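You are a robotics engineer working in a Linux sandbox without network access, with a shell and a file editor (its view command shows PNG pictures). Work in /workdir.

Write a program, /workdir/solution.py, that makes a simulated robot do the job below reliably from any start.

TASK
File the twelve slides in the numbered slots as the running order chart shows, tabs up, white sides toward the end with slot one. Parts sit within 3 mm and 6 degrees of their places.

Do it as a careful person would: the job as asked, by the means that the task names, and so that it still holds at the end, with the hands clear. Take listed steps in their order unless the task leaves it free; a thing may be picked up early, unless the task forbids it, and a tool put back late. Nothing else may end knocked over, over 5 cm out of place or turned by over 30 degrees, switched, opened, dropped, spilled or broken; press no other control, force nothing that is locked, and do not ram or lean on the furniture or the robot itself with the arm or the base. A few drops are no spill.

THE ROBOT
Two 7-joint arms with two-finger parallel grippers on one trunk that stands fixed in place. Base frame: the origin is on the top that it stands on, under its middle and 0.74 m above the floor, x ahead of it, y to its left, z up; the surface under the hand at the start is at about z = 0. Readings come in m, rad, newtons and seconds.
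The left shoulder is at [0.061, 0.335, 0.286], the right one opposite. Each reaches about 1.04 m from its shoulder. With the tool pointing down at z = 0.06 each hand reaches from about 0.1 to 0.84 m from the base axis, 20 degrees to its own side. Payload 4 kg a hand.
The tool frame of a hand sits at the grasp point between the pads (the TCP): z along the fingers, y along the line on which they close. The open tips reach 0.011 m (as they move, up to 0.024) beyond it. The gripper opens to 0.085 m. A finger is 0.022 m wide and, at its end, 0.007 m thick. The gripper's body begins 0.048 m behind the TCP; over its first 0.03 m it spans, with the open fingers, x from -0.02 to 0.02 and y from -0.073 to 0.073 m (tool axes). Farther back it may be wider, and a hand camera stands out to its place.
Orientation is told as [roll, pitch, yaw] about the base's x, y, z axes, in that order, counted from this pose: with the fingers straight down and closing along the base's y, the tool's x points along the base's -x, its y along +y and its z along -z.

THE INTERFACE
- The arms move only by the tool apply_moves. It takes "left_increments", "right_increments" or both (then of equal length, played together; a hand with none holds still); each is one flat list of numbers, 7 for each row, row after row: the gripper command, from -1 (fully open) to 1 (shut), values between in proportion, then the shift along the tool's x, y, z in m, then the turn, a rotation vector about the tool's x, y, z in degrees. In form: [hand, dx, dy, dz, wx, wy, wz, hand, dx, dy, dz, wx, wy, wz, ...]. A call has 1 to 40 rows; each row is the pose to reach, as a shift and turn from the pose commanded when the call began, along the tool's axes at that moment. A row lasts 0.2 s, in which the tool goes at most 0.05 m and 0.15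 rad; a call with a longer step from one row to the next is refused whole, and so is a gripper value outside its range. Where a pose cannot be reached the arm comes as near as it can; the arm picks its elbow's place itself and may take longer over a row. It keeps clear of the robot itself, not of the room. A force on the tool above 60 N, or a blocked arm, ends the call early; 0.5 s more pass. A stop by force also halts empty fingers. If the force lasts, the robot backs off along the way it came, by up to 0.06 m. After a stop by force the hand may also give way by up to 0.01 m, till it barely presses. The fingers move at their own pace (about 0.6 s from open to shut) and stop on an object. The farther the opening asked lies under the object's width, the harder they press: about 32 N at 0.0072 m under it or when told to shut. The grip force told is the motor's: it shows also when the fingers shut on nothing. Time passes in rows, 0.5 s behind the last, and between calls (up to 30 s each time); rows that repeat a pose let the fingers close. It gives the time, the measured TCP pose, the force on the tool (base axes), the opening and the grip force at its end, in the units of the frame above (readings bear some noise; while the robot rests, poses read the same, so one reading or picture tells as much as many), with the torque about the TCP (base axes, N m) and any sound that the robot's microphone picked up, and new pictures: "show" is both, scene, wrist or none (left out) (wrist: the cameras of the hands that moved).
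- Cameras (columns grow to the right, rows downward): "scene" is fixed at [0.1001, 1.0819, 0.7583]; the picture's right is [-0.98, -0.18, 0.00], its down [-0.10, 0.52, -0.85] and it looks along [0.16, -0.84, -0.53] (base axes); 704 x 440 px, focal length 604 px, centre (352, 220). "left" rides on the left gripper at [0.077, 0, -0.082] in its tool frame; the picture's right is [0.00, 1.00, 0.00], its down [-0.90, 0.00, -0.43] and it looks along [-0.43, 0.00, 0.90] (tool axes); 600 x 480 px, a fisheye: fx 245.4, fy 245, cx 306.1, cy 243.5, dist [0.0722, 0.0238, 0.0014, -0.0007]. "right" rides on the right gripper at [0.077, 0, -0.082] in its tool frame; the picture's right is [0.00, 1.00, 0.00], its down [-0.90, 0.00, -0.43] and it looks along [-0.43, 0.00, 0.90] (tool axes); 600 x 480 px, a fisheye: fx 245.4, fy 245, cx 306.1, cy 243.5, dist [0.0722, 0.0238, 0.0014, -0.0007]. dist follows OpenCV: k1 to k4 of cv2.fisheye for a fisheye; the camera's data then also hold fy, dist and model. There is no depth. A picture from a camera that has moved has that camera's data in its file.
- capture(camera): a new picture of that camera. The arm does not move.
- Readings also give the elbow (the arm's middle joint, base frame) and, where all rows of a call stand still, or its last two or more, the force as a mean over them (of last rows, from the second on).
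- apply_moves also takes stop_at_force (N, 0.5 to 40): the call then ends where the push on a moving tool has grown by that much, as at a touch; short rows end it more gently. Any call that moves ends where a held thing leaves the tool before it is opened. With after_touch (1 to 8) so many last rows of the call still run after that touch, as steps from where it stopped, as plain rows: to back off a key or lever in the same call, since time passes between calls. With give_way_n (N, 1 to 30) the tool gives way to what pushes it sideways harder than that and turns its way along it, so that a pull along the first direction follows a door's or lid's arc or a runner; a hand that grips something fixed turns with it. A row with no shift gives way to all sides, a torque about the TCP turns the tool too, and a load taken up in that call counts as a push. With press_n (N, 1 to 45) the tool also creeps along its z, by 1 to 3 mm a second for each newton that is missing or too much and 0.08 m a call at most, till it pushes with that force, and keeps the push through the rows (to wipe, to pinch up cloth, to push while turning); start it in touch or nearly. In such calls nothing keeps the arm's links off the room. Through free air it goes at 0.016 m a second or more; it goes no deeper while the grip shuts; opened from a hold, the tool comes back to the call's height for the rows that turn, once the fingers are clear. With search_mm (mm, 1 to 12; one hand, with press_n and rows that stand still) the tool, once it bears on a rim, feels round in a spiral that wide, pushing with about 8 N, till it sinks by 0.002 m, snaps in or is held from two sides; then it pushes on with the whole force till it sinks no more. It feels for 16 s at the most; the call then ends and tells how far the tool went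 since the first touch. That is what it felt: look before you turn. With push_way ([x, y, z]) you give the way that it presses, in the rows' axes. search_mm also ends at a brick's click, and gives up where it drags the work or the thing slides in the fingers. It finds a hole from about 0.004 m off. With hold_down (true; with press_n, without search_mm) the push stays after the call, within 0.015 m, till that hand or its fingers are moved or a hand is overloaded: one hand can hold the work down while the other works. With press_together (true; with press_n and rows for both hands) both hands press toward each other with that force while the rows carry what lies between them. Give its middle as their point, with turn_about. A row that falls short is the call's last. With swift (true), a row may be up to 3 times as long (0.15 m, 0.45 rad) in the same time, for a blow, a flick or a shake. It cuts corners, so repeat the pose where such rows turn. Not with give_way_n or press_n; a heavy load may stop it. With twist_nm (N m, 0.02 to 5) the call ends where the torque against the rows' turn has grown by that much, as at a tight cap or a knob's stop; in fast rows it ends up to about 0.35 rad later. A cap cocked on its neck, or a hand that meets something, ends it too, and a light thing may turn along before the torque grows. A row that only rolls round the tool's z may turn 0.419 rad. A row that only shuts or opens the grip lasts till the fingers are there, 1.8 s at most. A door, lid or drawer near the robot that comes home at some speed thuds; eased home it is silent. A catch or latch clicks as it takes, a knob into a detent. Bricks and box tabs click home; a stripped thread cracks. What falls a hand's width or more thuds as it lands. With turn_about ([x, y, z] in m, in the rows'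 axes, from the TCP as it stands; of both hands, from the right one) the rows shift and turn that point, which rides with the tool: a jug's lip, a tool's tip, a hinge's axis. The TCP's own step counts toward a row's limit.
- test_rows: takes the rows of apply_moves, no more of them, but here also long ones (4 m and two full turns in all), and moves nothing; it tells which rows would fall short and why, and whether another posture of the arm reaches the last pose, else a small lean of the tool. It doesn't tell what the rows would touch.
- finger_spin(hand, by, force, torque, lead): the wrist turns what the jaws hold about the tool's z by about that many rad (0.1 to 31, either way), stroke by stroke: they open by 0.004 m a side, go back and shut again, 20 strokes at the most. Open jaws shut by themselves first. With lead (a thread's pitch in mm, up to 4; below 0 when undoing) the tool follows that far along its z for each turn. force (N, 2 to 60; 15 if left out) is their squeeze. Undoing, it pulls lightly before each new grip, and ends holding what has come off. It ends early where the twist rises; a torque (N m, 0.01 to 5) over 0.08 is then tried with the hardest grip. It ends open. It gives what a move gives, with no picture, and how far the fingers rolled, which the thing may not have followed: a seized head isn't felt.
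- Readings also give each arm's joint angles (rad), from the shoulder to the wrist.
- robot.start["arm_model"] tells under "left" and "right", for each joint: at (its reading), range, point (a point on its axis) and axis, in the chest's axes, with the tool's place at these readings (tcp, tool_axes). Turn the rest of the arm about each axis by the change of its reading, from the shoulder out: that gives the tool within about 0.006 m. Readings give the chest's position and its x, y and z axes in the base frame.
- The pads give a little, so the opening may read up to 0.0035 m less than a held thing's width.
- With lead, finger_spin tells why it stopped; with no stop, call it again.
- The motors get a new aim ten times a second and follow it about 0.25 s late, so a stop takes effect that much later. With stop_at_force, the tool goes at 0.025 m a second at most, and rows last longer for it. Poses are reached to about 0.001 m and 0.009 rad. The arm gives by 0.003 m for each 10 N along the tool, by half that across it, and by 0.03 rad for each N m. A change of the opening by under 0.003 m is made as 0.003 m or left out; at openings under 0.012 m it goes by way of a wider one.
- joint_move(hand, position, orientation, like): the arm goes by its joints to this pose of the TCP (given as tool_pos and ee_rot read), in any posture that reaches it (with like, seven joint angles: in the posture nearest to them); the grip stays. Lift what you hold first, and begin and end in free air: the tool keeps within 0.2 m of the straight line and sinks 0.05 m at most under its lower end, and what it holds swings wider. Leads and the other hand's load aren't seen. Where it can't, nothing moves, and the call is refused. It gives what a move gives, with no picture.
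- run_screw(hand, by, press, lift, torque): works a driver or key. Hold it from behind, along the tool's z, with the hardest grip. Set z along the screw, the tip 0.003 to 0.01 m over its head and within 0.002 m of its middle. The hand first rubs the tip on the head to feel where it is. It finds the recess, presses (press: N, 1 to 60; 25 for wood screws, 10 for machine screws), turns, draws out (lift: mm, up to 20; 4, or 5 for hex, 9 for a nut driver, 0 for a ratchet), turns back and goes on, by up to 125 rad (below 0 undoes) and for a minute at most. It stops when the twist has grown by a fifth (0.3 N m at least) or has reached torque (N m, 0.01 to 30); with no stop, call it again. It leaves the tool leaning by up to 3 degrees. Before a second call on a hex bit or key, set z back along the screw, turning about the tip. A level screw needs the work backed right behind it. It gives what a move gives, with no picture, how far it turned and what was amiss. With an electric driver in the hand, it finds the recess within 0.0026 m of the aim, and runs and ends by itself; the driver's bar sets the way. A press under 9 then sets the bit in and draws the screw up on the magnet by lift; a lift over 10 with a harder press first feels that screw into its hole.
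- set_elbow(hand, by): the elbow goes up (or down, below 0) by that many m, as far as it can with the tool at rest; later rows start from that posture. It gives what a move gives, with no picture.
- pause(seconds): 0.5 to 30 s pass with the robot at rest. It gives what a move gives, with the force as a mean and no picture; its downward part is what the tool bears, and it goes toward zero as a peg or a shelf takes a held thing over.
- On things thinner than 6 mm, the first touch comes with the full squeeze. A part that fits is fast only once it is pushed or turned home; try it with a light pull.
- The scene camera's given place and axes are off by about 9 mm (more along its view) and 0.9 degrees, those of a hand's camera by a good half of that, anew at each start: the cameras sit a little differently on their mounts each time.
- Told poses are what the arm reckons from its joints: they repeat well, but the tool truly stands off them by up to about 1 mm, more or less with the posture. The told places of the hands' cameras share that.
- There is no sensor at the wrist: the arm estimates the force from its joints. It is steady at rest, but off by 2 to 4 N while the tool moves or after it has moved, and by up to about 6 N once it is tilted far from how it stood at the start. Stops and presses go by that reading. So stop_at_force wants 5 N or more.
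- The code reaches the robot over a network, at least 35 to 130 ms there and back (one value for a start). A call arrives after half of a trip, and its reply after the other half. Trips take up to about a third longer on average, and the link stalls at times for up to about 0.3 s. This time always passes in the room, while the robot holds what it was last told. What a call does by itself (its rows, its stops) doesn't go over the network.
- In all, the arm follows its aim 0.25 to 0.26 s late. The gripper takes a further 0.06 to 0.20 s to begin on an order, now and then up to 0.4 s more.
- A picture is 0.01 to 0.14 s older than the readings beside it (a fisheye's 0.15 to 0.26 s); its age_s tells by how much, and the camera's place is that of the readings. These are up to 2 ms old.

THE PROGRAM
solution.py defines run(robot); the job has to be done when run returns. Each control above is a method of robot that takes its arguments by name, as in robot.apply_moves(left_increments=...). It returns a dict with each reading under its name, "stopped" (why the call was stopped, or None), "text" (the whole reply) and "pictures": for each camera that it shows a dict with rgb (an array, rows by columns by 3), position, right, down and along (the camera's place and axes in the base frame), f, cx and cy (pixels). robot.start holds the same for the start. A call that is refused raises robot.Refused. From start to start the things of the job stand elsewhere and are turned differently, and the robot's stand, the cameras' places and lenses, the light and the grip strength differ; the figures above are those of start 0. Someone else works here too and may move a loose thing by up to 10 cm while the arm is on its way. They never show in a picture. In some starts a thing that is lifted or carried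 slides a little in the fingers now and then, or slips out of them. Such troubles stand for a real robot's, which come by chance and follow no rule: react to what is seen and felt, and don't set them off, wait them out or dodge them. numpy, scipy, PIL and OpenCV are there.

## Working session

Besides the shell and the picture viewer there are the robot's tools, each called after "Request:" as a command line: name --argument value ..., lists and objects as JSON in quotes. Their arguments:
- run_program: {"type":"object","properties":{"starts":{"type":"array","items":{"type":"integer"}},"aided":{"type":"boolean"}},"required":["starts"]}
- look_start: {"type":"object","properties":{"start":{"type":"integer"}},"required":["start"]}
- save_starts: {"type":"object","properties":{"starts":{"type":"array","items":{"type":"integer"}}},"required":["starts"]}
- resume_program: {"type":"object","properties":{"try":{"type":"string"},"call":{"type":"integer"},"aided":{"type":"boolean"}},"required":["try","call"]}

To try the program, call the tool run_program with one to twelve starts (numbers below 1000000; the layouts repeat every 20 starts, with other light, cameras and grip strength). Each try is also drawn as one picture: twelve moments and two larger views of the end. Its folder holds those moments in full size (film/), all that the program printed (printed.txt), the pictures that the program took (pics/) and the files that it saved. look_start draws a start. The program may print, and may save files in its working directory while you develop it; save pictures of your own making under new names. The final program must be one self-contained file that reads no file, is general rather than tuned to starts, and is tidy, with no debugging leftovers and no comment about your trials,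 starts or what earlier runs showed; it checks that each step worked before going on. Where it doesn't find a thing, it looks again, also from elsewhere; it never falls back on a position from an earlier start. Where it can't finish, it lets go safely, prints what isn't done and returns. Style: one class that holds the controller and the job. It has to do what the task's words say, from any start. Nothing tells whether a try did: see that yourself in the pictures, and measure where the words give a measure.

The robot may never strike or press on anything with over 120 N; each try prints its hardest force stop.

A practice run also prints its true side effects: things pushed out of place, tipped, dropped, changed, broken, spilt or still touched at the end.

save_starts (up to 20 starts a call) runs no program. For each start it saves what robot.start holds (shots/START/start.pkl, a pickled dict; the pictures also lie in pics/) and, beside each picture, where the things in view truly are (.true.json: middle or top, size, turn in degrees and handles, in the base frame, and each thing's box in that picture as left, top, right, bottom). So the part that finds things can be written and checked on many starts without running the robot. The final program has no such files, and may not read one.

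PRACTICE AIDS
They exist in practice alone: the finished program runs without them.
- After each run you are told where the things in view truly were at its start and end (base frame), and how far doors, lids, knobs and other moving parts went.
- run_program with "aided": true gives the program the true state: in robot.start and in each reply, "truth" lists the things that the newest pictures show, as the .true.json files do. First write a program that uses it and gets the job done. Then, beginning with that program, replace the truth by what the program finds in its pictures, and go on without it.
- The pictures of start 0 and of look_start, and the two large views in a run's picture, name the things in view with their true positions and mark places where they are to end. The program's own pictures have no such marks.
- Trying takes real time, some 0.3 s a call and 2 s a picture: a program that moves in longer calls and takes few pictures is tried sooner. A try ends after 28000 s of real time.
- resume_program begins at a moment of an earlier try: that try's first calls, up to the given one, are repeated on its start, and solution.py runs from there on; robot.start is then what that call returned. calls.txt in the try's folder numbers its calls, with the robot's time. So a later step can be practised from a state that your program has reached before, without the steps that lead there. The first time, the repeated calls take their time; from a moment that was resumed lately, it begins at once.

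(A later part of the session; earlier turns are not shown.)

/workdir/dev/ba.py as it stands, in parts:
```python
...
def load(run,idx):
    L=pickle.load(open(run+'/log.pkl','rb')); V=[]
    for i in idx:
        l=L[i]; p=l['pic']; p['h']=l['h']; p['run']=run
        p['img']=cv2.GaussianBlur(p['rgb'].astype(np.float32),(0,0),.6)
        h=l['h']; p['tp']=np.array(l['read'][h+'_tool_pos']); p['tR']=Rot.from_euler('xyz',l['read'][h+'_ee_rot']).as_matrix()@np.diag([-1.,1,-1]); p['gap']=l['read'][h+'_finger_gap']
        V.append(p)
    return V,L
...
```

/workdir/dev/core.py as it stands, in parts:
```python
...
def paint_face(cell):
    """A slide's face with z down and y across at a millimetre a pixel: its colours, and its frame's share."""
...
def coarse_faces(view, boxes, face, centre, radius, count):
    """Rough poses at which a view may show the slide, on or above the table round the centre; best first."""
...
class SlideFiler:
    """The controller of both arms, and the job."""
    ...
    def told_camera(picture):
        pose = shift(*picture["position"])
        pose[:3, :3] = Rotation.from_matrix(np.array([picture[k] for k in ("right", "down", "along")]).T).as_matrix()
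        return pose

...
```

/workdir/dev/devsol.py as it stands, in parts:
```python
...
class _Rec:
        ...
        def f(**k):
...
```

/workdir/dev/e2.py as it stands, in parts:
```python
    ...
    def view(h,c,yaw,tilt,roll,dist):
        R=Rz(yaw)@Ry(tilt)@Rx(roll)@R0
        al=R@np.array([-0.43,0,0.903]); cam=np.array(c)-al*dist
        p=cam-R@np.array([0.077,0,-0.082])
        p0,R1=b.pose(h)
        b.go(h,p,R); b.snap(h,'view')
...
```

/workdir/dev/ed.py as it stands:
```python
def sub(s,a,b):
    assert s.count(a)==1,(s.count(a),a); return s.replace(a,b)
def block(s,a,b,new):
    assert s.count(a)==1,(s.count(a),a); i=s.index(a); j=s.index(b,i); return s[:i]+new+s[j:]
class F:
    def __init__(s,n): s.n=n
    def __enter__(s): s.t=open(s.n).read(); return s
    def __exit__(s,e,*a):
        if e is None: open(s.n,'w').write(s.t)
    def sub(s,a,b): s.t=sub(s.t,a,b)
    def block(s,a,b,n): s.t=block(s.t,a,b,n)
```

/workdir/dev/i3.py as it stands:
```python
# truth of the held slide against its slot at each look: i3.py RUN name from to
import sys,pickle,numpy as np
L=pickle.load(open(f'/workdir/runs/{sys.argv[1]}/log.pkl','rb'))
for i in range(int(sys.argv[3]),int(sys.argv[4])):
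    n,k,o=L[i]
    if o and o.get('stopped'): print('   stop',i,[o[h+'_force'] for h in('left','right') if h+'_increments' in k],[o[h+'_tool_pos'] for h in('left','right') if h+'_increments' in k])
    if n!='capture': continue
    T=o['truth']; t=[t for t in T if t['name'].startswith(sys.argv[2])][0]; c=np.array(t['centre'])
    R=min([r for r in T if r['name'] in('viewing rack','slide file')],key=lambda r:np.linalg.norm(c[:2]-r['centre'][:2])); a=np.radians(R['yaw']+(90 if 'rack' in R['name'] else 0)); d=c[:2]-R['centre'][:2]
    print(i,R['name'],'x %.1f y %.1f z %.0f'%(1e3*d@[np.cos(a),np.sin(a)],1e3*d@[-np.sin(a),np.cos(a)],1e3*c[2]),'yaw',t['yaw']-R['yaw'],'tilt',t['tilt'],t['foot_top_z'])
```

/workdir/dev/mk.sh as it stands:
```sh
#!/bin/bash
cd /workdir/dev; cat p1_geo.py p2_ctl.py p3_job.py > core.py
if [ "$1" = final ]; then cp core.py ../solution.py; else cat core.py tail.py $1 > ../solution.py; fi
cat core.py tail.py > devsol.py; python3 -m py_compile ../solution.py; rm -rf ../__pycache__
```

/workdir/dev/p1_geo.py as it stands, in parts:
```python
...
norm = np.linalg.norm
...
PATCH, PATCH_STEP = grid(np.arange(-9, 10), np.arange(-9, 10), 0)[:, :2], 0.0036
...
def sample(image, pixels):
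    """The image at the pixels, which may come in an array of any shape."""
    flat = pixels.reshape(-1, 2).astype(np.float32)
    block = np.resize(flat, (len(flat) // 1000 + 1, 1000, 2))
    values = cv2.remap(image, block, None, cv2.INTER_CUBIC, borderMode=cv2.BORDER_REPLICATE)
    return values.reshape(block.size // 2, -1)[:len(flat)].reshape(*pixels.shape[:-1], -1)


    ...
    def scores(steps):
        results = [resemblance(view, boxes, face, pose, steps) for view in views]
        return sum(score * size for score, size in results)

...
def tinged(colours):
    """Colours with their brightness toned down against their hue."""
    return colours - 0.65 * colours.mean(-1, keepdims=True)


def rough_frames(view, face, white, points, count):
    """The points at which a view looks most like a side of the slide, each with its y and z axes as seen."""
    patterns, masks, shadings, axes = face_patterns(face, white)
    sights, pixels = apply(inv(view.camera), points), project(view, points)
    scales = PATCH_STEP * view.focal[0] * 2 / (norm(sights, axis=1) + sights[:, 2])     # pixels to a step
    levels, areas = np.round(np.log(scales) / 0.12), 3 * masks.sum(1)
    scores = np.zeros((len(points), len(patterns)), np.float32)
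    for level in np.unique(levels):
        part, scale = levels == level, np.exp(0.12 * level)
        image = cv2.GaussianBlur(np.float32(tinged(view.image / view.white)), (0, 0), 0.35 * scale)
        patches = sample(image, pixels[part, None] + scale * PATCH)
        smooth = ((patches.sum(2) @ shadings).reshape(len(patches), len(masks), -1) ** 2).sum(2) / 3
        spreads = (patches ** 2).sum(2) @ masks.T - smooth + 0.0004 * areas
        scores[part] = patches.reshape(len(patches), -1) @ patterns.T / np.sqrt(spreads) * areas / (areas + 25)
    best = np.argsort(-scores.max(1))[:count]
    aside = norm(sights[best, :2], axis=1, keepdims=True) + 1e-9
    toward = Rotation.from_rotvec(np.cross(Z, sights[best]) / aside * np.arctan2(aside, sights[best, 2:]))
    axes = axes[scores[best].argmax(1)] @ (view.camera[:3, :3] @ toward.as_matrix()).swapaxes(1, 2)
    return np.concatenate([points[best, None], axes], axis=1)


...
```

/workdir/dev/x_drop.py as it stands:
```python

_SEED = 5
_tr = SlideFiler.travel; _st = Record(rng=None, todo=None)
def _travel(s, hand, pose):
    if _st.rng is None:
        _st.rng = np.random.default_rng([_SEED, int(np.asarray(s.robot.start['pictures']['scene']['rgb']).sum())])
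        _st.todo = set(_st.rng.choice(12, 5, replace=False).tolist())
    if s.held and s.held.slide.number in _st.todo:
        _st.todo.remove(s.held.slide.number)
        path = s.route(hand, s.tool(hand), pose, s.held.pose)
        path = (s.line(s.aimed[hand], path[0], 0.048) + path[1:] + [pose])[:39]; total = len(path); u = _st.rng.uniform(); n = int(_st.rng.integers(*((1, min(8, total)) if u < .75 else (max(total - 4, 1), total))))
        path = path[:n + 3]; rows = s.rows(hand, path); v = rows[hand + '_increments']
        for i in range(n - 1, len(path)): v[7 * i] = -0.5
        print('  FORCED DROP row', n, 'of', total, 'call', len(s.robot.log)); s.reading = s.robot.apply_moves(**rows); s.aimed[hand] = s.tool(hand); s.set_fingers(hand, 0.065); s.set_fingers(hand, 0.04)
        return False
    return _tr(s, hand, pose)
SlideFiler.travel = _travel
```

Request:
run_program --starts '[122,123,126,131,133,138]' --aided true

```text
start 122: the program did not end by itself; ended at 1144 s after 552 calls; force stops 0; side effects: none; picture: runs/025_start122/film.png
truly, at the start (base frame, m): slide file middle [0.163, 0.189, 0.019], turned 22.0 degrees; lightning slide middle [0.35, -0.111, 0.031], turned -121.0 degrees; rainbow slide middle [0.354, 0.299, 0.031], turned -102.0 degrees; sunset slide middle [0.405, -0.144, 0.055], turned -121.0 degrees; moon slide middle [0.433, 0.366, 0.055], turned -102.0 degrees; lighthouse slide middle [0.388, 0.459, 0.031], turned -102.0 degrees; mountain slide middle [0.447, -0.074, 0.055], turned -121.0 degrees; oak slide middle [0.416, 0.286, 0.055], turned -102.0 degrees; sailboat slide middle [0.363, -0.215, 0.055], turned -121.0 degrees; dunes slide middle [0.371, 0.379, 0.031], turned -102.0 degrees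; barn slide middle [0.393, -0.041, 0.031], turned -121.0 degrees; bridge slide middle [0.451, 0.446, 0.055], turned -102.0 degrees; sunflower slide middle [0.308, -0.182, 0.031], turned -121.0 degrees; viewing rack middle [0.378, -0.128, 0.02], turned -121.0 degrees; viewing rack middle [0.402, 0.373, 0.02], turned -102.0 degrees; running order chart middle [0.6, 0.083, 0.133], turned -90.0 degrees
truly, at the end (base frame, m): slide file middle [0.163, 0.189, 0.019], turned 22.0 degrees; lightning slide middle [0.097, 0.173, 0.031], turned -68.0 degrees; rainbow slide middle [0.105, 0.177, 0.031], turned -68.0 degrees; sunset slide middle [0.113, 0.181, 0.031], turned -68.0 degrees; moon slide middle [0.122, 0.183, 0.031], turned -68.0 degrees; lighthouse slide middle [0.13, 0.187, 0.031], turned -68.0 degrees; mountain slide middle [0.138, 0.19, 0.031], turned -68.0 degrees; oak slide middle [0.147, 0.194, 0.031], turned -68.0 degrees; sailboat slide middle [0.367, -0.164, 0.065], turned -115.0 degrees; dunes slide middle [0.371, 0.379, 0.031], turned -102.0 degrees; barn slide middle [0.392, -0.041, 0.031], turned -121.0 degrees; bridge slide middle [0.451, 0.446, 0.055], turned -102.0 degrees; sunflower slide middle [0.308, -0.182, 0.031], turned -121.0 degrees; viewing rack middle [0.377, -0.128, 0.02], turned -121.0 degrees; running order chart middle [0.6, 0.083, 0.133], turned -90.0 degrees; viewing rack middle [0.402, 0.373, 0.02], turned -102.0 degrees
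h 1.00 n 159 d [-0.3  0.1 -0. ] [-0.   0.1 -0. ]
   seat #426 0.76 lean 0
SLIDE 7 call 428 right white lean 10 t 889
   fit #429 rack pin 0.99 sh 0.99 n 137 d [-0.6  0.3 -0.1] [0.1 0.1 0.3]
   seat #429 0.79 lean 0
   hold #436 ok 1 sh 0.97 best 0.81 d [-0.3 -0.6 -1. ] [-0.   0.3 -0.3]
  insert file 7  call 438
  FORCED DROP row 1 of 17 call 438
Slide 7 slipped out of the fingers; looking for it.
   inspect #445 guess 1.10 [0.408 0.035 0.074] -> 0.84 [ 0.406 -0.002  0.035]
   inspect #457 guess 1.60 [0.488 0.321 0.002] -> 1.75 [0.488 0.321 0.001]
  FOUND call 467 [0.4876 0.3208 0.0011] n [ 0. -0.  1.] up [0.58 0.81 0.  ] true [0.489, 0.321, 0.002] yaw 145.0 tilt 90 z [0.0, 0.003] cpu 31
  PICK call 468 left tool tilt 15 z in slide [-0.97  0.26 -0.  ] held True force [0.5, -2.1, -0.6] gap 0.05
  LAY call 473 True [0.58  0.36  0.002] [-0.5   0.87  0.  ] cpu 2
   inspect #480 guess 1.62 [0.581 0.359 0.011] -> 1.76 [0.579 0.36  0.002]
  FOUND call 490 [0.5789 0.3596 0.0015] n [-0.01  0.05  1.  ] up [-0.51  0.86 -0.05] true [0.58, 0.36, 0.002] yaw -150.0 tilt 90 z [0.0, 0.003] cpu 19
  PICK call 491 left tool tilt 46 z in slide [-0.69  0.   -0.72] held True force [1.3, -2.1, -0.3] gap 0.05
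  insert rack 1  call 497
   hold #498 ok 1 sh 0.91 best 0.90 d [-0.   0.3 -1. ] [ 0.2  0.2 -0.2]
   fit #498 rack pin 0.98 sh 0.99 n 79 d [-0.  -0.2  0.1] [0.1 0.  0.2]
   hold #501 ok 1 sh 0.89 best 0.72 d [ 0.1 -0.4 -0.2] [ 0.2 -0.   0.1]
   fit #507 rack pin 1.00 sh 1.00 n 69 d [ 0.2 -0.3 -0.2] [ 0.   0.1 -0. ]
   seat #507 0.88 lean 0
SLIDE 7 call 510 right white lean 0 t 1067
   fit #512 rack pin 1.00 sh 1.00 n 135 d [-1.2  0.8 -0.6] [0.1 0.1 0.1]
   seat #512 0.75 lean 4
   hold #520 ok 1 sh 0.97 best 0.84 d [-0.1 -0.6  0.1] [ 0.1 -0.2 -0. ]
  insert file 7  call 522
   hold #523 ok 1 sh 0.97 best 0.85 d [-0.4 -0.1  0.3] [-0.3  0.1 -0.1]
   fit #523 file pin 0.98 sh 0.99 n 133 d [ 0.2 -0.1  0.3] [-0.  0. -0.]
   hold #526 ok 1 sh 1.00 best 0.79 d [ 0.1 -0.   0.4] [ 0.2 -0.3  0.1]
   fit #526 file pin 1.00 sh 1.00 n 118 d [0.1 0.1 0.3] [0.1 0.1 0.1]
   fit #532 file pin 1.00 sh 1.00 n 164 d [-0.2  0.1 -0.4] [-0.1  0.  -0.1]
   seat #532 0.84 lean 0
SLIDE 8 call 534 right dark lean 0 t 1105
   fit #535 rack pin 1.00 sh 1.00 n 92 d [-0.  -0.4  0.2] [-0.   0.1  0. ]
   seat #535 0.91 lean 0
   hold #542 ok 1 sh 0.99 best 0.88 d [ 0.2  0.  -6.1] [ 0.1  0.3 -0.3]
  insert file 8  call 544
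  FORCED DROP row 4 of 21 call 544
Slide 8 slipped out of the fingers; looking for it.

start 123: the program ran to its end; ended at 1287 s after 721 calls; force stops 0; side effects: none; picture: runs/025_start123/film.png
truly, at the start (base frame, m): slide file middle [0.406, -0.073, 0.019], turned -89.0 degrees; lightning slide middle [0.28, -0.373, 0.031], turned -71.0 degrees; rainbow slide middle [0.364, 0.119, 0.031], turned -108.0 degrees; sunset slide middle [0.341, -0.352, 0.055], turned -71.0 degrees; moon slide middle [0.451, 0.177, 0.055], turned -108.0 degrees; lighthouse slide middle [0.416, 0.275, 0.031], turned -108.0 degrees; mountain slide middle [0.314, -0.275, 0.055], turned -71.0 degrees; oak slide middle [0.425, 0.099, 0.055], turned -108.0 degrees; sailboat slide middle [0.367, -0.43, 0.055], turned -71.0 degrees; dunes slide middle [0.39, 0.197, 0.031], turned -108.0 degrees; barn slide middle [0.254, -0.295, 0.031], turned -71.0 degrees; bridge slide middle [0.476, 0.255, 0.055], turned -108.0 degrees; sunflower slide middle [0.306, -0.451, 0.031], turned -71.0 degrees; running order chart middle [0.661, -0.089, 0.133], turned -97.0 degrees; viewing rack middle [0.31, -0.363, 0.02], turned -71.0 degrees; viewing rack middle [0.42, 0.187, 0.02], turned -108.0 degrees
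truly, at the end (base frame, m): slide file middle [0.405, -0.073, 0.019], turned -90.0 degrees; lightning slide middle [0.416, -0.005, 0.031], turned -180.0 degrees; rainbow slide middle [0.417, -0.014, 0.031], turned -180.0 degrees; sunset slide middle [0.416, -0.023, 0.031], turned -179.0 degrees; moon slide middle [0.417, -0.032, 0.031], turned -180.0 degrees; lighthouse slide middle [0.416, -0.041, 0.031], turned -180.0 degrees; mountain slide middle [0.417, -0.05, 0.031], turned -180.0 degrees; oak slide middle [0.416, -0.059, 0.031], turned -180.0 degrees; sailboat slide middle [0.416, -0.068, 0.031], turned -180.0 degrees; dunes slide middle [0.416, -0.077, 0.031], turned -180.0 degrees; barn slide middle [0.416, -0.086, 0.031], turned -179.0 degrees; bridge slide middle [0.417, -0.095, 0.031], turned -179.0 degrees; viewing rack middle [0.31, -0.363, 0.02], turned -71.0 degrees

start 126: the program ran to its end; ended at 1514 s after 769 calls; force stops 0; side effects: none; picture: runs/025_start126/film.png
truly, at the start (base frame, m): slide file middle [0.145, 0.055, 0.019], turned 104.0 degrees; lightning slide middle [0.295, -0.223, 0.031], turned -86.0 degrees; rainbow slide middle [0.364, 0.172, 0.031], turned -96.0 degrees; sunset slide middle [0.358, -0.218, 0.055], turned -86.0 degrees; moon slide middle [0.436, 0.247, 0.055], turned -96.0 degrees; lighthouse slide middle [0.381, 0.335, 0.031], turned -96.0 degrees; mountain slide middle [0.352, -0.137, 0.055], turned -86.0 degrees; oak slide middle [0.428, 0.165, 0.055], turned -96.0 degrees; sailboat slide middle [0.364, -0.3, 0.055], turned -86.0 degrees; dunes slide middle [0.373, 0.253, 0.031], turned -96.0 degrees; barn slide middle [0.289, -0.141, 0.031], turned -86.0 degrees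; bridge slide middle [0.445, 0.328, 0.055], turned -96.0 degrees; sunflower slide middle [0.301, -0.305, 0.031], turned -86.0 degrees; running order chart middle [0.598, -0.053, 0.133], turned -87.0 degrees; viewing rack middle [0.326, -0.221, 0.02], turned -86.0 degrees; viewing rack middle [0.405, 0.25, 0.02], turned -96.0 degrees
truly, at the end (base frame, m): slide file middle [0.145, 0.055, 0.019], turned 105.0 degrees; lightning slide middle [0.151, -0.013, 0.031], turned 15.0 degrees; rainbow slide middle [0.15, -0.005, 0.031], turned 15.0 degrees; sunset slide middle [0.147, 0.004, 0.031], turned 15.0 degrees; moon slide middle [0.145, 0.013, 0.031], turned 15.0 degrees; lighthouse slide middle [0.143, 0.021, 0.031], turned 15.0 degrees; mountain slide middle [0.141, 0.03, 0.031], turned 15.0 degrees; oak slide middle [0.138, 0.039, 0.031], turned 15.0 degrees; sailboat slide middle [0.136, 0.047, 0.031], turned 14.0 degrees; dunes slide middle [0.134, 0.056, 0.031], turned 15.0 degrees; barn slide middle [0.131, 0.065, 0.031], turned 14.0 degrees; bridge slide middle [0.129, 0.074, 0.031], turned 15.0 degrees; sunflower slide middle [0.127, 0.082, 0.031], turned 14.0 degrees

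start 131: the program ran to its end; ended at 1424 s after 688 calls; force stops 0; side effects: none; picture: runs/025_start131/film.png
truly, at the start (base frame, m): slide file middle [0.206, -0.095, 0.019], turned -30.0 degrees; lightning slide middle [0.317, -0.307, 0.031], turned -114.0 degrees; rainbow slide middle [0.284, 0.078, 0.031], turned -61.0 degrees; sunset slide middle [0.376, -0.333, 0.055], turned -114.0 degrees; moon slide middle [0.3, 0.181, 0.055], turned -61.0 degrees; lighthouse slide middle [0.205, 0.222, 0.031], turned -61.0 degrees; mountain slide middle [0.408, -0.258, 0.055], turned -114.0 degrees; oak slide middle [0.34, 0.109, 0.055], turned -61.0 degrees; sailboat slide middle [0.343, -0.408, 0.055], turned -114.0 degrees; dunes slide middle [0.244, 0.15, 0.031], turned -61.0 degrees; barn slide middle [0.35, -0.232, 0.031], turned -114.0 degrees; bridge slide middle [0.261, 0.253, 0.055], turned -61.0 degrees; sunflower slide middle [0.284, -0.383, 0.031], turned -114.0 degrees; running order chart middle [0.567, -0.037, 0.133], turned -87.0 degrees; pen pot middle [0.59, -0.55, 0.049], turned -90.0 degrees; viewing rack middle [0.272, 0.166, 0.02], turned -61.0 degrees
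truly, at the end (base frame, m): slide file middle [0.206, -0.095, 0.019], turned -30.0 degrees; lightning slide middle [0.152, -0.052, 0.031], turned -120.0 degrees; rainbow slide middle [0.16, -0.057, 0.031], turned -120.0 degrees; sunset slide middle [0.168, -0.061, 0.031], turned -119.0 degrees; moon slide middle [0.176, -0.065, 0.031], turned -120.0 degrees; lighthouse slide middle [0.184, -0.07, 0.031], turned -120.0 degrees; mountain slide middle [0.192, -0.075, 0.031], turned -119.0 degrees; oak slide middle [0.2, -0.079, 0.031], turned -120.0 degrees; dunes slide middle [0.216, -0.088, 0.031], turned -120.0 degrees; barn slide middle [0.223, -0.092, 0.031], turned -119.0 degrees; bridge slide middle [0.231, -0.097, 0.031], turned -120.0 degrees; sunflower slide middle [0.239, -0.101, 0.031], turned -120.0 degrees; pen pot middle [0.59, -0.55, 0.049], turned -90.0 degrees

start 133: the program ran to its end; ended at 1295 s after 646 calls; force stops 0; side effects: none; picture: runs/025_start133/film.png
truly, at the start (base frame, m): slide file middle [0.232, 0.003, 0.019], turned 99.0 degrees; lightning slide middle [0.247, -0.318, 0.031], turned -118.0 degrees; rainbow slide middle [0.324, 0.215, 0.031], turned -97.0 degrees; sunset slide middle [0.304, -0.348, 0.055], turned -118.0 degrees; moon slide middle [0.398, 0.289, 0.055], turned -97.0 degrees; lighthouse slide middle [0.344, 0.378, 0.031], turned -97.0 degrees; mountain slide middle [0.342, -0.276, 0.055], turned -118.0 degrees; oak slide middle [0.388, 0.208, 0.055], turned -97.0 degrees; sailboat slide middle [0.265, -0.42, 0.055], turned -118.0 degrees; dunes slide middle [0.334, 0.297, 0.031], turned -97.0 degrees; barn slide middle [0.286, -0.245, 0.031], turned -118.0 degrees;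 bridge slide middle [0.407, 0.371, 0.055], turned -97.0 degrees; sunflower slide middle [0.209, -0.39, 0.031], turned -118.0 degrees; pen pot middle [0.69, -0.5, 0.049], turned -90.0 degrees; running order chart middle [0.622, -0.014, 0.133], turned -87.0 degrees; viewing rack middle [0.276, -0.333, 0.02], turned -118.0 degrees
truly, at the end (base frame, m): slide file middle [0.232, 0.003, 0.019], turned 99.0 degrees; lightning slide middle [0.231, -0.066, 0.031], turned 9.0 degrees; rainbow slide middle [0.229, -0.057, 0.031], turned 9.0 degrees; sunset slide middle [0.228, -0.048, 0.031], turned 9.0 degrees; moon slide middle [0.227, -0.039, 0.031], turned 9.0 degrees; lighthouse slide middle [0.226, -0.03, 0.031], turned 9.0 degrees; mountain slide middle [0.224, -0.022, 0.031], turned 9.0 degrees; oak slide middle [0.223, -0.012, 0.031], turned 9.0 degrees; sailboat slide middle [0.222, -0.004, 0.031], turned 9.0 degrees; dunes slide middle [0.221, 0.005, 0.031], turned 9.0 degrees; barn slide middle [0.219, 0.014, 0.031], turned 9.0 degrees; bridge slide middle [0.217, 0.023, 0.031], turned 9.0 degrees; sunflower slide middle [0.216, 0.032, 0.031], turned 9.0 degrees; viewing rack middle [0.276, -0.332, 0.02], turned -118.0 degrees

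start 138: the program ran to its end; ended at 1464 s after 742 calls; force stops 0; side effects: none; picture: runs/025_start138/film.png
truly, at the start (base frame, m): slide file middle [0.217, -0.029, 0.019], turned 75.0 degrees; lightning slide middle [0.185, -0.364, 0.031], turned -78.0 degrees; rainbow slide middle [0.375, 0.049, 0.031], turned -102.0 degrees; sunset slide middle [0.248, -0.351, 0.055], turned -78.0 degrees; moon slide middle [0.454, 0.115, 0.055], turned -102.0 degrees; lighthouse slide middle [0.409, 0.209, 0.031], turned -102.0 degrees; mountain slide middle [0.232, -0.271, 0.055], turned -78.0 degrees; oak slide middle [0.437, 0.035, 0.055], turned -102.0 degrees; sailboat slide middle [0.265, -0.432, 0.055], turned -78.0 degrees; dunes slide middle [0.392, 0.129, 0.031], turned -102.0 degrees; barn slide middle [0.169, -0.284, 0.031], turned -78.0 degrees; bridge slide middle [0.471, 0.196, 0.055], turned -102.0 degrees; sunflower slide middle [0.202, -0.445, 0.031], turned -78.0 degrees; pen pot middle [0.64, -0.55, 0.049], turned -90.0 degrees; running order chart middle [0.619, -0.05, 0.133], turned -90.0 degrees; viewing rack middle [0.423, 0.122, 0.02], turned -102.0 degrees
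truly, at the end (base frame, m): slide file middle [0.217, -0.029, 0.019], turned 75.0 degrees; lightning slide middle [0.189, -0.091, 0.031], turned -15.0 degrees; rainbow slide middle [0.192, -0.082, 0.031], turned -15.0 degrees; sunset slide middle [0.194, -0.074, 0.031], turned -15.0 degrees; moon slide middle [0.196, -0.065, 0.031], turned -15.0 degrees; lighthouse slide middle [0.199, -0.057, 0.031], turned -15.0 degrees; mountain slide middle [0.201, -0.048, 0.031], turned -15.0 degrees; oak slide middle [0.203, -0.039, 0.031], turned -15.0 degrees; sailboat slide middle [0.206, -0.03, 0.031], turned -15.0 degrees; dunes slide middle [0.208, -0.022, 0.031], turned -15.0 degrees; barn slide middle [0.21, -0.013, 0.031], turned -15.0 degrees; bridge slide middle [0.213, -0.004, 0.031], turned -15.0 degrees; sunflower slide middle [0.215, 0.004, 0.031], turned -15.0 degrees; viewing rack middle [0.217, -0.358, 0.02], turned -78.0 degrees
```

```bash
cd /workdir/dev; ls -la ../runs/025_start122; tail -5 ../runs/025_start122/calls.txt; tail -c 600 ../runs/025_start122/printed.txt; ls -la --time-style=full-iso ../runs/025_start122/pics | tail -4; free -m; dmesg 2>/dev/null | tail -3; for d in ../runs/025_*; do grep " cpu [0-9.]* calls" $d/printed.txt; done; ./ev.sh 025
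```

```text
total 1820
drwxr-xr-x  4 agent agent    4096 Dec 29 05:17 .
drwxr-xr-x 88 agent agent    4096 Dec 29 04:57 ..
-rw-r--r--  1 agent agent   12491 Jan  1  1970 calls.txt
drwxr-xr-x  2 agent agent    4096 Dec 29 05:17 film
-rw-r--r--  1 agent agent 1706243 Jan  1  1970 film.png
drwxr-xr-x  2 agent agent   12288 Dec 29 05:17 pics
-rw-r--r--  1 agent agent   11583 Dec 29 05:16 printed.txt
-rw-r--r--  1 agent agent  100821 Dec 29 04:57 solution.py
548 1131.0 s apply_moves
549 1131.1 s capture
550 1139.4 s test_rows
551 1144.3 s apply_moves
552 1144.4 s capture
 0.2 -0.1  0.3] [-0.  0. -0.]
   hold #526 ok 1 sh 1.00 best 0.79 d [ 0.1 -0.   0.4] [ 0.2 -0.3  0.1]
   fit #526 file pin 1.00 sh 1.00 n 118 d [0.1 0.1 0.3] [0.1 0.1 0.1]
   fit #532 file pin 1.00 sh 1.00 n 164 d [-0.2  0.1 -0.4] [-0.1  0.  -0.1]
   seat #532 0.84 lean 0
SLIDE 8 call 534 right dark lean 0 t 1105
   fit #535 rack pin 1.00 sh 1.00 n 92 d [-0.  -0.4  0.2] [-0.   0.1  0. ]
   seat #535 0.91 lean 0
   hold #542 ok 1 sh 0.99 best 0.88 d [ 0.2  0.  -6.1] [ 0.1  0.3 -0.3]
  insert file 8  call 544
  FORCED DROP row 4 of 21 call 544
Slide 8 slipped out of the fingers; looking for it.
-rw-r--r-- 1 agent agent    280 1970-01-01 00:00:00.000000000 +0000 600_right.json
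-rw-r--r-- 1 agent agent 475015 1970-01-01 00:00:00.000000000 +0000 600_right.png
-rw-r--r-- 1 agent agent    277 1970-01-01 00:00:00.000000000 +0000 603_right.json
-rw-r--r-- 1 agent agent 464308 1970-01-01 00:00:00.000000000 +0000 603_right.png
               total        used        free      shared  buff/cache   available
Mem:            3984         348        3400          13         463        3636
Swap:              0           0           0
  cpu 256.0 calls 722
  cpu 295.8 calls 770
  cpu 353.1 calls 689
  cpu 268.9 calls 647
  cpu 363.0 calls 743
== 025_start122
  S2 FORCED DROP row 7 of 17 call 83
  [108] stop: held thing row 5
  S3 FORCED DROP row 18 of 19 call 203
  FOUND 218 [0.111, 0.183, 0.049] tilt 54 err 1
  PINCH call 219 right tool tilt 30 held True 
[226][301]  seat #305 0.34 lean 0
  inspect #308 guess 1.11 [0.128 0.185 0.047] -> 0.98 [0.115 0.181 0.02 ]
  FOUND 336 [0.221, 0.225, 0.031] tilt 0 err 1
  seat #339 0.48 lean 0
  S7 FORCED DROP row 1 of 17 call 438
  inspect #445 guess 1.10 [0.408 0.035 0.074] -> 0.84 [0.406 -0.002 0.035]
  S8 FORCED DROP row 4 of 21 call 544
== 025_start123
  S1 FORCED DROP row 3 of 20 call 54
  FOUND 69 [0.283, -0.376, 0.018] tilt 90 err 1
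  [100] stop: held thing row 7
  S2 FORCED DROP row 13 of 16 call 164
[217]  S7 FORCED DROP row 4 of 16 call 349
[379][384][389][394][399][404][414][419][424][429][434][462]  S8 FORCED DROP row 4 of 20 call 483
  S9 FORCED DROP row 7 of 16 call 572
[596]  All twelve slides are filed.
== 025_start126
  S2 FORCED DROP row 5 of 21 call 84
  hold #140 ok 1 sh 0.00 best 0.00 d [0.8 0. 0.3] [-0. 0.2 -0. ]
[142]  hold #145 ok 1 sh 0.00 best 0.00 d [0.6 0.1 0.2] [-0. 0.2 -0. ]
[147][152][157]  S4 FORCED DROP row 17 of 21 call 222
  inspect #254 guess 1.20 [0.332 -0.14 0.074] -> 0.62 [0.345 -0.138 0.049]
[315]  S5 FORCED DROP row 6 of 21 call 336
  inspect #345 guess 1.15 [0.358 0.264 0.059] -> 1.26 [0.37 0.255 0.034]
  FOUND 369 [0.28, 0.403, 0.025] tilt 180 err 1
  S6 FORCED DROP row 2 of 19 call 445
  S10 FORCED DROP row 7 of 19 call 581
[604]  inspect #615 guess 1.32 [0.126 0.093 0.049] -> 0.91 [0.117 0.119 0.024]
[655][660][665][670]  All twelve slides are filed.
== 025_start131
  S1 FORCED DROP row 4 of 14 call 55
  S3 FORCED DROP row 7 of 16 call 151
  S4 FORCED DROP row 2 of 14 call 219
  [242] stop: held thing row 6
  inspect #245 guess 1.06 [0.369 0.13 0.108] -> 0.99 [0.366 0.128 0.109]
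  S5 FORCED DROP row 10 of 14 call 320
  inspect #326 guess 1.07 [0.324 -0.212 0.07 ] -> 1.23 [0.348 -0.232 0.032]
  PICK call 352 left tool tilt 15 held False 
[372]  DRAG call 368 True to [0.204 -0.286 0.002]
  S6 FORCED DROP row 5 of 14 call 471
  [496] stop: held thing row 7
  All twelve slides are filed.
== 025_start133
  S2 FORCED DROP row 1 of 20 call 84
[104]  S4 FORCED DROP row 4 of 20 call 152
  S7 FORCED DROP row 6 of 20 call 277
[308][313][318][323][328]  S11 FORCED DROP row 4 of 20 call 442
  inspect #447 guess 1.18 [0.273 0.077 0.063] -> 0.82 [0.257 0.068 0.043]
  FOUND 469 [0.319, 0.288, 0.018] tilt 90 err 1
  S12 FORCED DROP row 19 of 23 call 552
  inspect #558 guess 1.01 [0.32 0.084 0.094] -> 0.47 [0.321 0.079 0.093]
  All twelve slides are filed.
== 025_start138
  hold #53 ok 1 sh 0.34 best 0.46 d [0.5 -1. -0.4] [-0.3 -0.3 0.6]
  S2 FORCED DROP row 15 of 18 call 77
  inspect #83 guess 1.22 [0.197 -0.069 0.05 ] -> 1.12 [0.197 -0.069 0.052]
  inspect #95 guess 1.25 [0.193 -0.083 0.031] -> 1.44 [0.193 -0.083 0.031]
  FOUND 117 [0.192, -0.082, 0.031] tilt 0 err 2
  S4 FORCED DROP row 2 of 18 call 151
  FOUND 176 [0.505, 0.128, 0.01] tilt 90 err 1
  hold #215 ok 1 sh 0.44 best 0.65 d [2.1 -0.4 0.5] [-0.8 -0.1 -0.4]
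[220][225][230][235][240][245][255][260][265][270][275][280][290][295][300]  S6 FORCED DROP row 14 of 15 call 367
  FOUND 384 [0.201, -0.045, 0.048] tilt 44 err 1
  PINCH call 387 left tool tilt 16 held True 
  S8 FORCED DROP row 1 of 19 call 483
  FOUND 498 [0.261, -0.416, 0.063] tilt 60 err 1
  S10 FORCED DROP row 1 of 15 call 599
  FOUND 628 [0.175, -0.313, 0.041] tilt 90 err 1
  All twelve slides are filed.
```

```bash
cd /workdir/dev; export OMP_NUM_THREADS=1 OPENBLAS_NUM_THREADS=1; cat /sys/fs/cgroup/memory.max /sys/fs/cgroup/memory.peak /sys/fs/cgroup/memory.events 2>/dev/null; cat > mem.py <<'P'
import json,sys,time,resource,cv2,numpy as np,devsol as N
N._VERB=False
d='/workdir/runs/025_start122/pics/603_right'; p=json.load(open(d+'.json')); im=cv2.imread(d+'.png')[...,::-1]
cam=N.SlideFiler.told_camera(p); v=N.Record(camera=cam,white=np.ones(3)*200,image=cv2.GaussianBlur(np.float32(im),(0,0),.6),focal=np.array([p['f'],p['fy']]),distortion=np.array(p['dist']),centre=np.array([p['cx'],p['cy']]),boxes=[])
rng=np.random.default_rng(0); face=N.paint_face(N.Record(tab=np.array([.1,.6,.6]),picture=rng.uniform(size=(150,3))))
print(cam[:3,3],resource.getrusage(0).ru_maxrss/1e3); t=time.time()
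c=cam[:3,3]+cam[:3,2]*cam[2,3]/-cam[2,2]
P=N.coarse_faces(v,[N.TABLE],face,c,.24,10); print(len(P),resource.getrusage(0).ru_maxrss/1e3,time.time()-t,np.round(P[0][:3,3],4))
P
python3 mem.py
```

```text
[ 0.1994 -0.0616  0.2196] 107.94
20 367.836 4.873040437698364 [ 0.6167 -0.0347  0.0231]
```

```bash
cd /workdir/dev; export OMP_NUM_THREADS=1 OPENBLAS_NUM_THREADS=1; cat > e_.py <<'P'
from ed import F
with F('p1_geo.py') as f:
    f.block('''    scores = np.zeros((len(points), len(patterns)), np.float32)
''','''    aside = norm(sights[best, :2]''','''    scores, winners = np.zeros(len(points)), np.zeros(len(points), int)
    for level in np.unique(levels):
        members, scale = np.flatnonzero(levels == level), np.exp(0.12 * level)
        image = cv2.GaussianBlur(np.float32(tinged(view.image / view.white)), (0, 0), 0.35 * scale)
        for part in np.array_split(members, len(members) // 500 + 1):       # in batches, to spare memory
            patches = sample(image, pixels[part, None] + scale * PATCH)
            smooth = ((patches.sum(2) @ shadings).reshape(len(part), len(masks), -1) ** 2).sum(2) / 3
            spreads = (patches ** 2).sum(2) @ masks.T - smooth + 0.0004 * areas
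            matches = patches.reshape(len(part), -1) @ patterns.T / np.sqrt(spreads) * areas / (areas + 25)
            scores[part], winners[part] = matches.max(1), matches.argmax(1)
    best = np.argsort(-scores)[:count]
''')
    f.sub("axes[scores[best].argmax(1)]","axes[winners[best]]")
P
python3 e_.py; ./mk.sh x_drop.py; python3 mem.py; for a in "025_start123 oak 372 444" "025_start138 moon 213 310" "025_start133 oak 301 335" "025_start126 rainbow 134 165" "025_start126 barn 648 678"; do echo == $a; set -- $a; grep -A4 "PICK" ../runs/$1/printed.txt | awk -v a=$3 '/PICK/{p=($3>a-15&&$3<a+3)} p' | cut -c1-110; python3 i3.py $a | grep -v stop; done
```

```text
[ 0.1994 -0.0616  0.2196] 108.076
20 162.492 5.104014158248901 [ 0.6167 -0.0347  0.0231]
== 025_start123 oak 372 444
  PICK call 366 right tool tilt 35 z in slide [ 0.82  0.   -0.57] held True force [0.0, -1.1, -0.3] gap 0.0502
  insert rack 1  call 373
   hold #374 ok 1 sh 0.78 best 0.71 d [-0.4 -0.3  0. ] [-0.4 -0.9 -0.1]
   fit #374 rack pin 1.00 sh 1.00 n 138 d [-0.2 -0.2 -0.2] [ 0.  -0.   0.2]
   hold #377 ok 1 sh 0.82 best 0.71 d [ 0.3 -0.3  0.2] [ 0.2 -0.8 -0.2]
--
374 viewing rack x -31.0 y -82.6 z 90 yaw -1.0 tilt 5 [0.065, 0.115]
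377 viewing rack x -30.0 y -82.3 z 47 yaw 0.0 tilt 4 [0.022, 0.073]
382 viewing rack x -31.0 y -82.6 z 48 yaw 0.0 tilt 3 [0.023, 0.073]
387 viewing rack x -30.3 y -81.4 z 49 yaw 0.0 tilt 3 [0.023, 0.074]
392 viewing rack x -31.3 y -81.7 z 49 yaw 0.0 tilt 2 [0.023, 0.074]
397 viewing rack x -31.0 y -82.6 z 48 yaw 0.0 tilt 1 [0.023, 0.073]
402 viewing rack x -30.0 y -82.3 z 48 yaw 0.0 tilt 1 [0.023, 0.073]
409 viewing rack x -30.0 y -82.3 z 92 yaw 1.0 tilt 1 [0.066, 0.117]
412 viewing rack x -31.3 y -81.7 z 48 yaw 1.0 tilt 1 [0.023, 0.073]
417 viewing rack x -31.3 y -81.7 z 48 yaw 1.0 tilt 1 [0.023, 0.073]
422 viewing rack x -31.3 y -81.7 z 48 yaw 1.0 tilt 1 [0.023, 0.073]
427 viewing rack x -31.3 y -81.7 z 48 yaw 1.0 tilt 1 [0.023, 0.074]
432 viewing rack x -31.3 y -81.7 z 47 yaw 1.0 tilt 1 [0.022, 0.072]
437 viewing rack x -31.9 y -82.9 z 48 yaw 1.0 tilt 0 [0.023, 0.073]
443 viewing rack x -31.3 y -81.7 z 31 yaw 0.0 tilt 3 [0.006, 0.056]
== 025_start138 moon 213 310
  PICK call 207 right tool tilt 35 z in slide [-0.82  0.   -0.57] held True force [-0.5, 0.8, 2.4] gap 0.05
  insert rack 5  call 214
   hold #215 ok 1 sh 0.44 best 0.65 d [ 2.1 -0.4  0.5] [-0.8 -0.1 -0.4]
   fit #215 rack pin 1.00 sh 1.00 n 54 d [-0.1 -0.2  0.3] [ 0.  -0.   0.1]
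   hold #218 ok 1 sh 0.58 best 0.73 d [ 0.3 -0.1 -0.1] [-0.  -0.1  0.1]
--
215 viewing rack x 30.8 y 0.6 z 115 yaw 0.0 tilt 1 [0.09, 0.14]
218 viewing rack x 28.6 y 0.0 z 72 yaw 0.0 tilt 0 [0.047, 0.097]
223 viewing rack x 30.6 y -0.4 z 72 yaw 0.0 tilt 0 [0.047, 0.097]
228 viewing rack x 29.8 y 0.8 z 73 yaw 0.0 tilt 0 [0.048, 0.098]
233 viewing rack x 29.8 y 0.8 z 73 yaw 0.0 tilt 1 [0.048, 0.098]
238 viewing rack x 29.8 y 0.8 z 72 yaw 0.0 tilt 1 [0.047, 0.097]
243 viewing rack x 29.8 y 0.8 z 73 yaw -1.0 tilt 2 [0.048, 0.098]
250 viewing rack x 28.6 y 0.0 z 115 yaw 0.0 tilt 2 [0.09, 0.14]
253 viewing rack x 29.8 y 0.8 z 72 yaw 0.0 tilt 2 [0.047, 0.097]
258 viewing rack x 29.6 y -0.2 z 72 yaw 0.0 tilt 2 [0.047, 0.097]
263 viewing rack x 29.8 y 0.8 z 73 yaw -1.0 tilt 2 [0.047, 0.098]
268 viewing rack x 28.8 y 1.0 z 72 yaw -1.0 tilt 2 [0.047, 0.098]
273 viewing rack x 29.8 y 0.8 z 72 yaw -1.0 tilt 1 [0.047, 0.098]
278 viewing rack x 29.8 y 0.8 z 73 yaw -1.0 tilt 2 [0.048, 0.098]
285 viewing rack x 29.6 y -0.2 z 115 yaw -1.0 tilt 2 [0.09, 0.141]
288 viewing rack x 29.8 y 0.8 z 72 yaw -1.0 tilt 2 [0.047, 0.098]
293 viewing rack x 29.8 y 0.8 z 73 yaw -1.0 tilt 1 [0.048, 0.098]
298 viewing rack x 28.8 y 1.0 z 72 yaw -1.0 tilt 2 [0.047, 0.097]
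303 viewing rack x 29.8 y 0.8 z 72 yaw -1.0 tilt 1 [0.047, 0.097]
309 viewing rack x 32.0 y 1.4 z 55 yaw -1.0 tilt 0 [0.03, 0.08]
== 025_start133 oak 301 335
  PICK call 296 right tool tilt 35 z in slide [ 0.82  0.   -0.57] held True force [0.7, 2.6, 1.4] gap 0.0501
  insert rack 5 flipped call 302
   hold #303 ok 1 sh 0.71 best 0.71 d [-1.  -1.2 -0.5] [0.8 0.2 0. ]
   fit #303 rack pin 1.00 sh 1.00 n 81 d [-0.4  0.7  0.1] [0.1 0.1 0.2]
   hold #306 ok 1 sh 0.71 best 0.70 d [-0.3 -0.4  0.1] [ 0.2  0.  -0.1]
--
303 viewing rack x 33.1 y -0.5 z 114 yaw 180.0 tilt 1 [0.089, 0.139]
306 viewing rack x 31.8 y -0.1 z 72 yaw 180.0 tilt 0 [0.046, 0.097]
311 viewing rack x 30.5 y -1.9 z 71 yaw 180.0 tilt 0 [0.046, 0.097]
316 viewing rack x 30.9 y -0.6 z 72 yaw 180.0 tilt 1 [0.047, 0.097]
321 viewing rack x 30.9 y -0.6 z 73 yaw 180.0 tilt 0 [0.047, 0.098]
326 viewing rack x 31.8 y -0.1 z 72 yaw 180.0 tilt 0 [0.047, 0.097]
331 viewing rack x 31.8 y -0.1 z 71 yaw 180.0 tilt 0 [0.046, 0.097]
== 025_start126 rainbow 134 165
  PICK call 129 right tool tilt 55 z in slide [-0.57  0.   -0.82] held True force [-0.2, -5.0, 0.1] gap 0.05
  insert rack 1  call 136
   hold #137 ok 1 sh 0.86 best 0.82 d [-0.1 -1.7 -0.3] [ 0.   0.3 -0.2]
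   fit #137 rack pin 1.00 sh 1.00 n 63 d [-1.   0.3  0.1] [-0.  -0.1  0.1]
   hold #140 ok 1 sh 0.00 best 0.00 d [0.8 0.  0.3] [-0.   0.2 -0. ]
--
137 viewing rack x -32.3 y -84.8 z 91 yaw 0.0 tilt 0 [0.066, 0.117]
140 viewing rack x -33.5 y -83.0 z 48 yaw 1.0 tilt 0 [0.023, 0.073]
145 viewing rack x -33.6 y -82.0 z 48 yaw 1.0 tilt 1 [0.023, 0.074]
150 viewing rack x -34.6 y -82.1 z 48 yaw 1.0 tilt 1 [0.023, 0.073]
155 viewing rack x -34.6 y -82.1 z 48 yaw 1.0 tilt 1 [0.023, 0.073]
160 viewing rack x -34.5 y -83.1 z 49 yaw 1.0 tilt 1 [0.024, 0.074]
== 025_start126 barn 648 678
  PICK call 643 left tool tilt 35 z in slide [-0.82  0.   -0.57] held True force [-0.3, -3.6, 0.5] gap 0.05
  insert rack 3 flipped call 649
   hold #650 ok 1 sh 0.93 best 0.88 d [ 1.7 -0.7 -0.5] [-0.4  0.8  0.3]
   fit #650 rack pin 1.00 sh 1.00 n 140 d [-0.5  1.7 -0.8] [ 0.  -0.1  0. ]
   hold #653 ok 1 sh 0.79 best 0.89 d [0.1 0.4 0.1] [ 0.   0.1 -0. ]
650 viewing rack x -31.4 y 81.4 z 92 yaw 180.0 tilt 0 [0.067, 0.117]
653 viewing rack x -30.3 y 82.3 z 48 yaw 180.0 tilt 1 [0.023, 0.073]
658 viewing rack x -30.3 y 83.3 z 48 yaw 180.0 tilt 1 [0.023, 0.073]
663 viewing rack x -30.3 y 83.3 z 48 yaw 180.0 tilt 1 [0.023, 0.073]
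668 viewing rack x -30.3 y 82.3 z 48 yaw 180.0 tilt 2 [0.023, 0.073]
673 viewing rack x -30.3 y 82.3 z 47 yaw 180.0 tilt 1 [0.022, 0.073]
```

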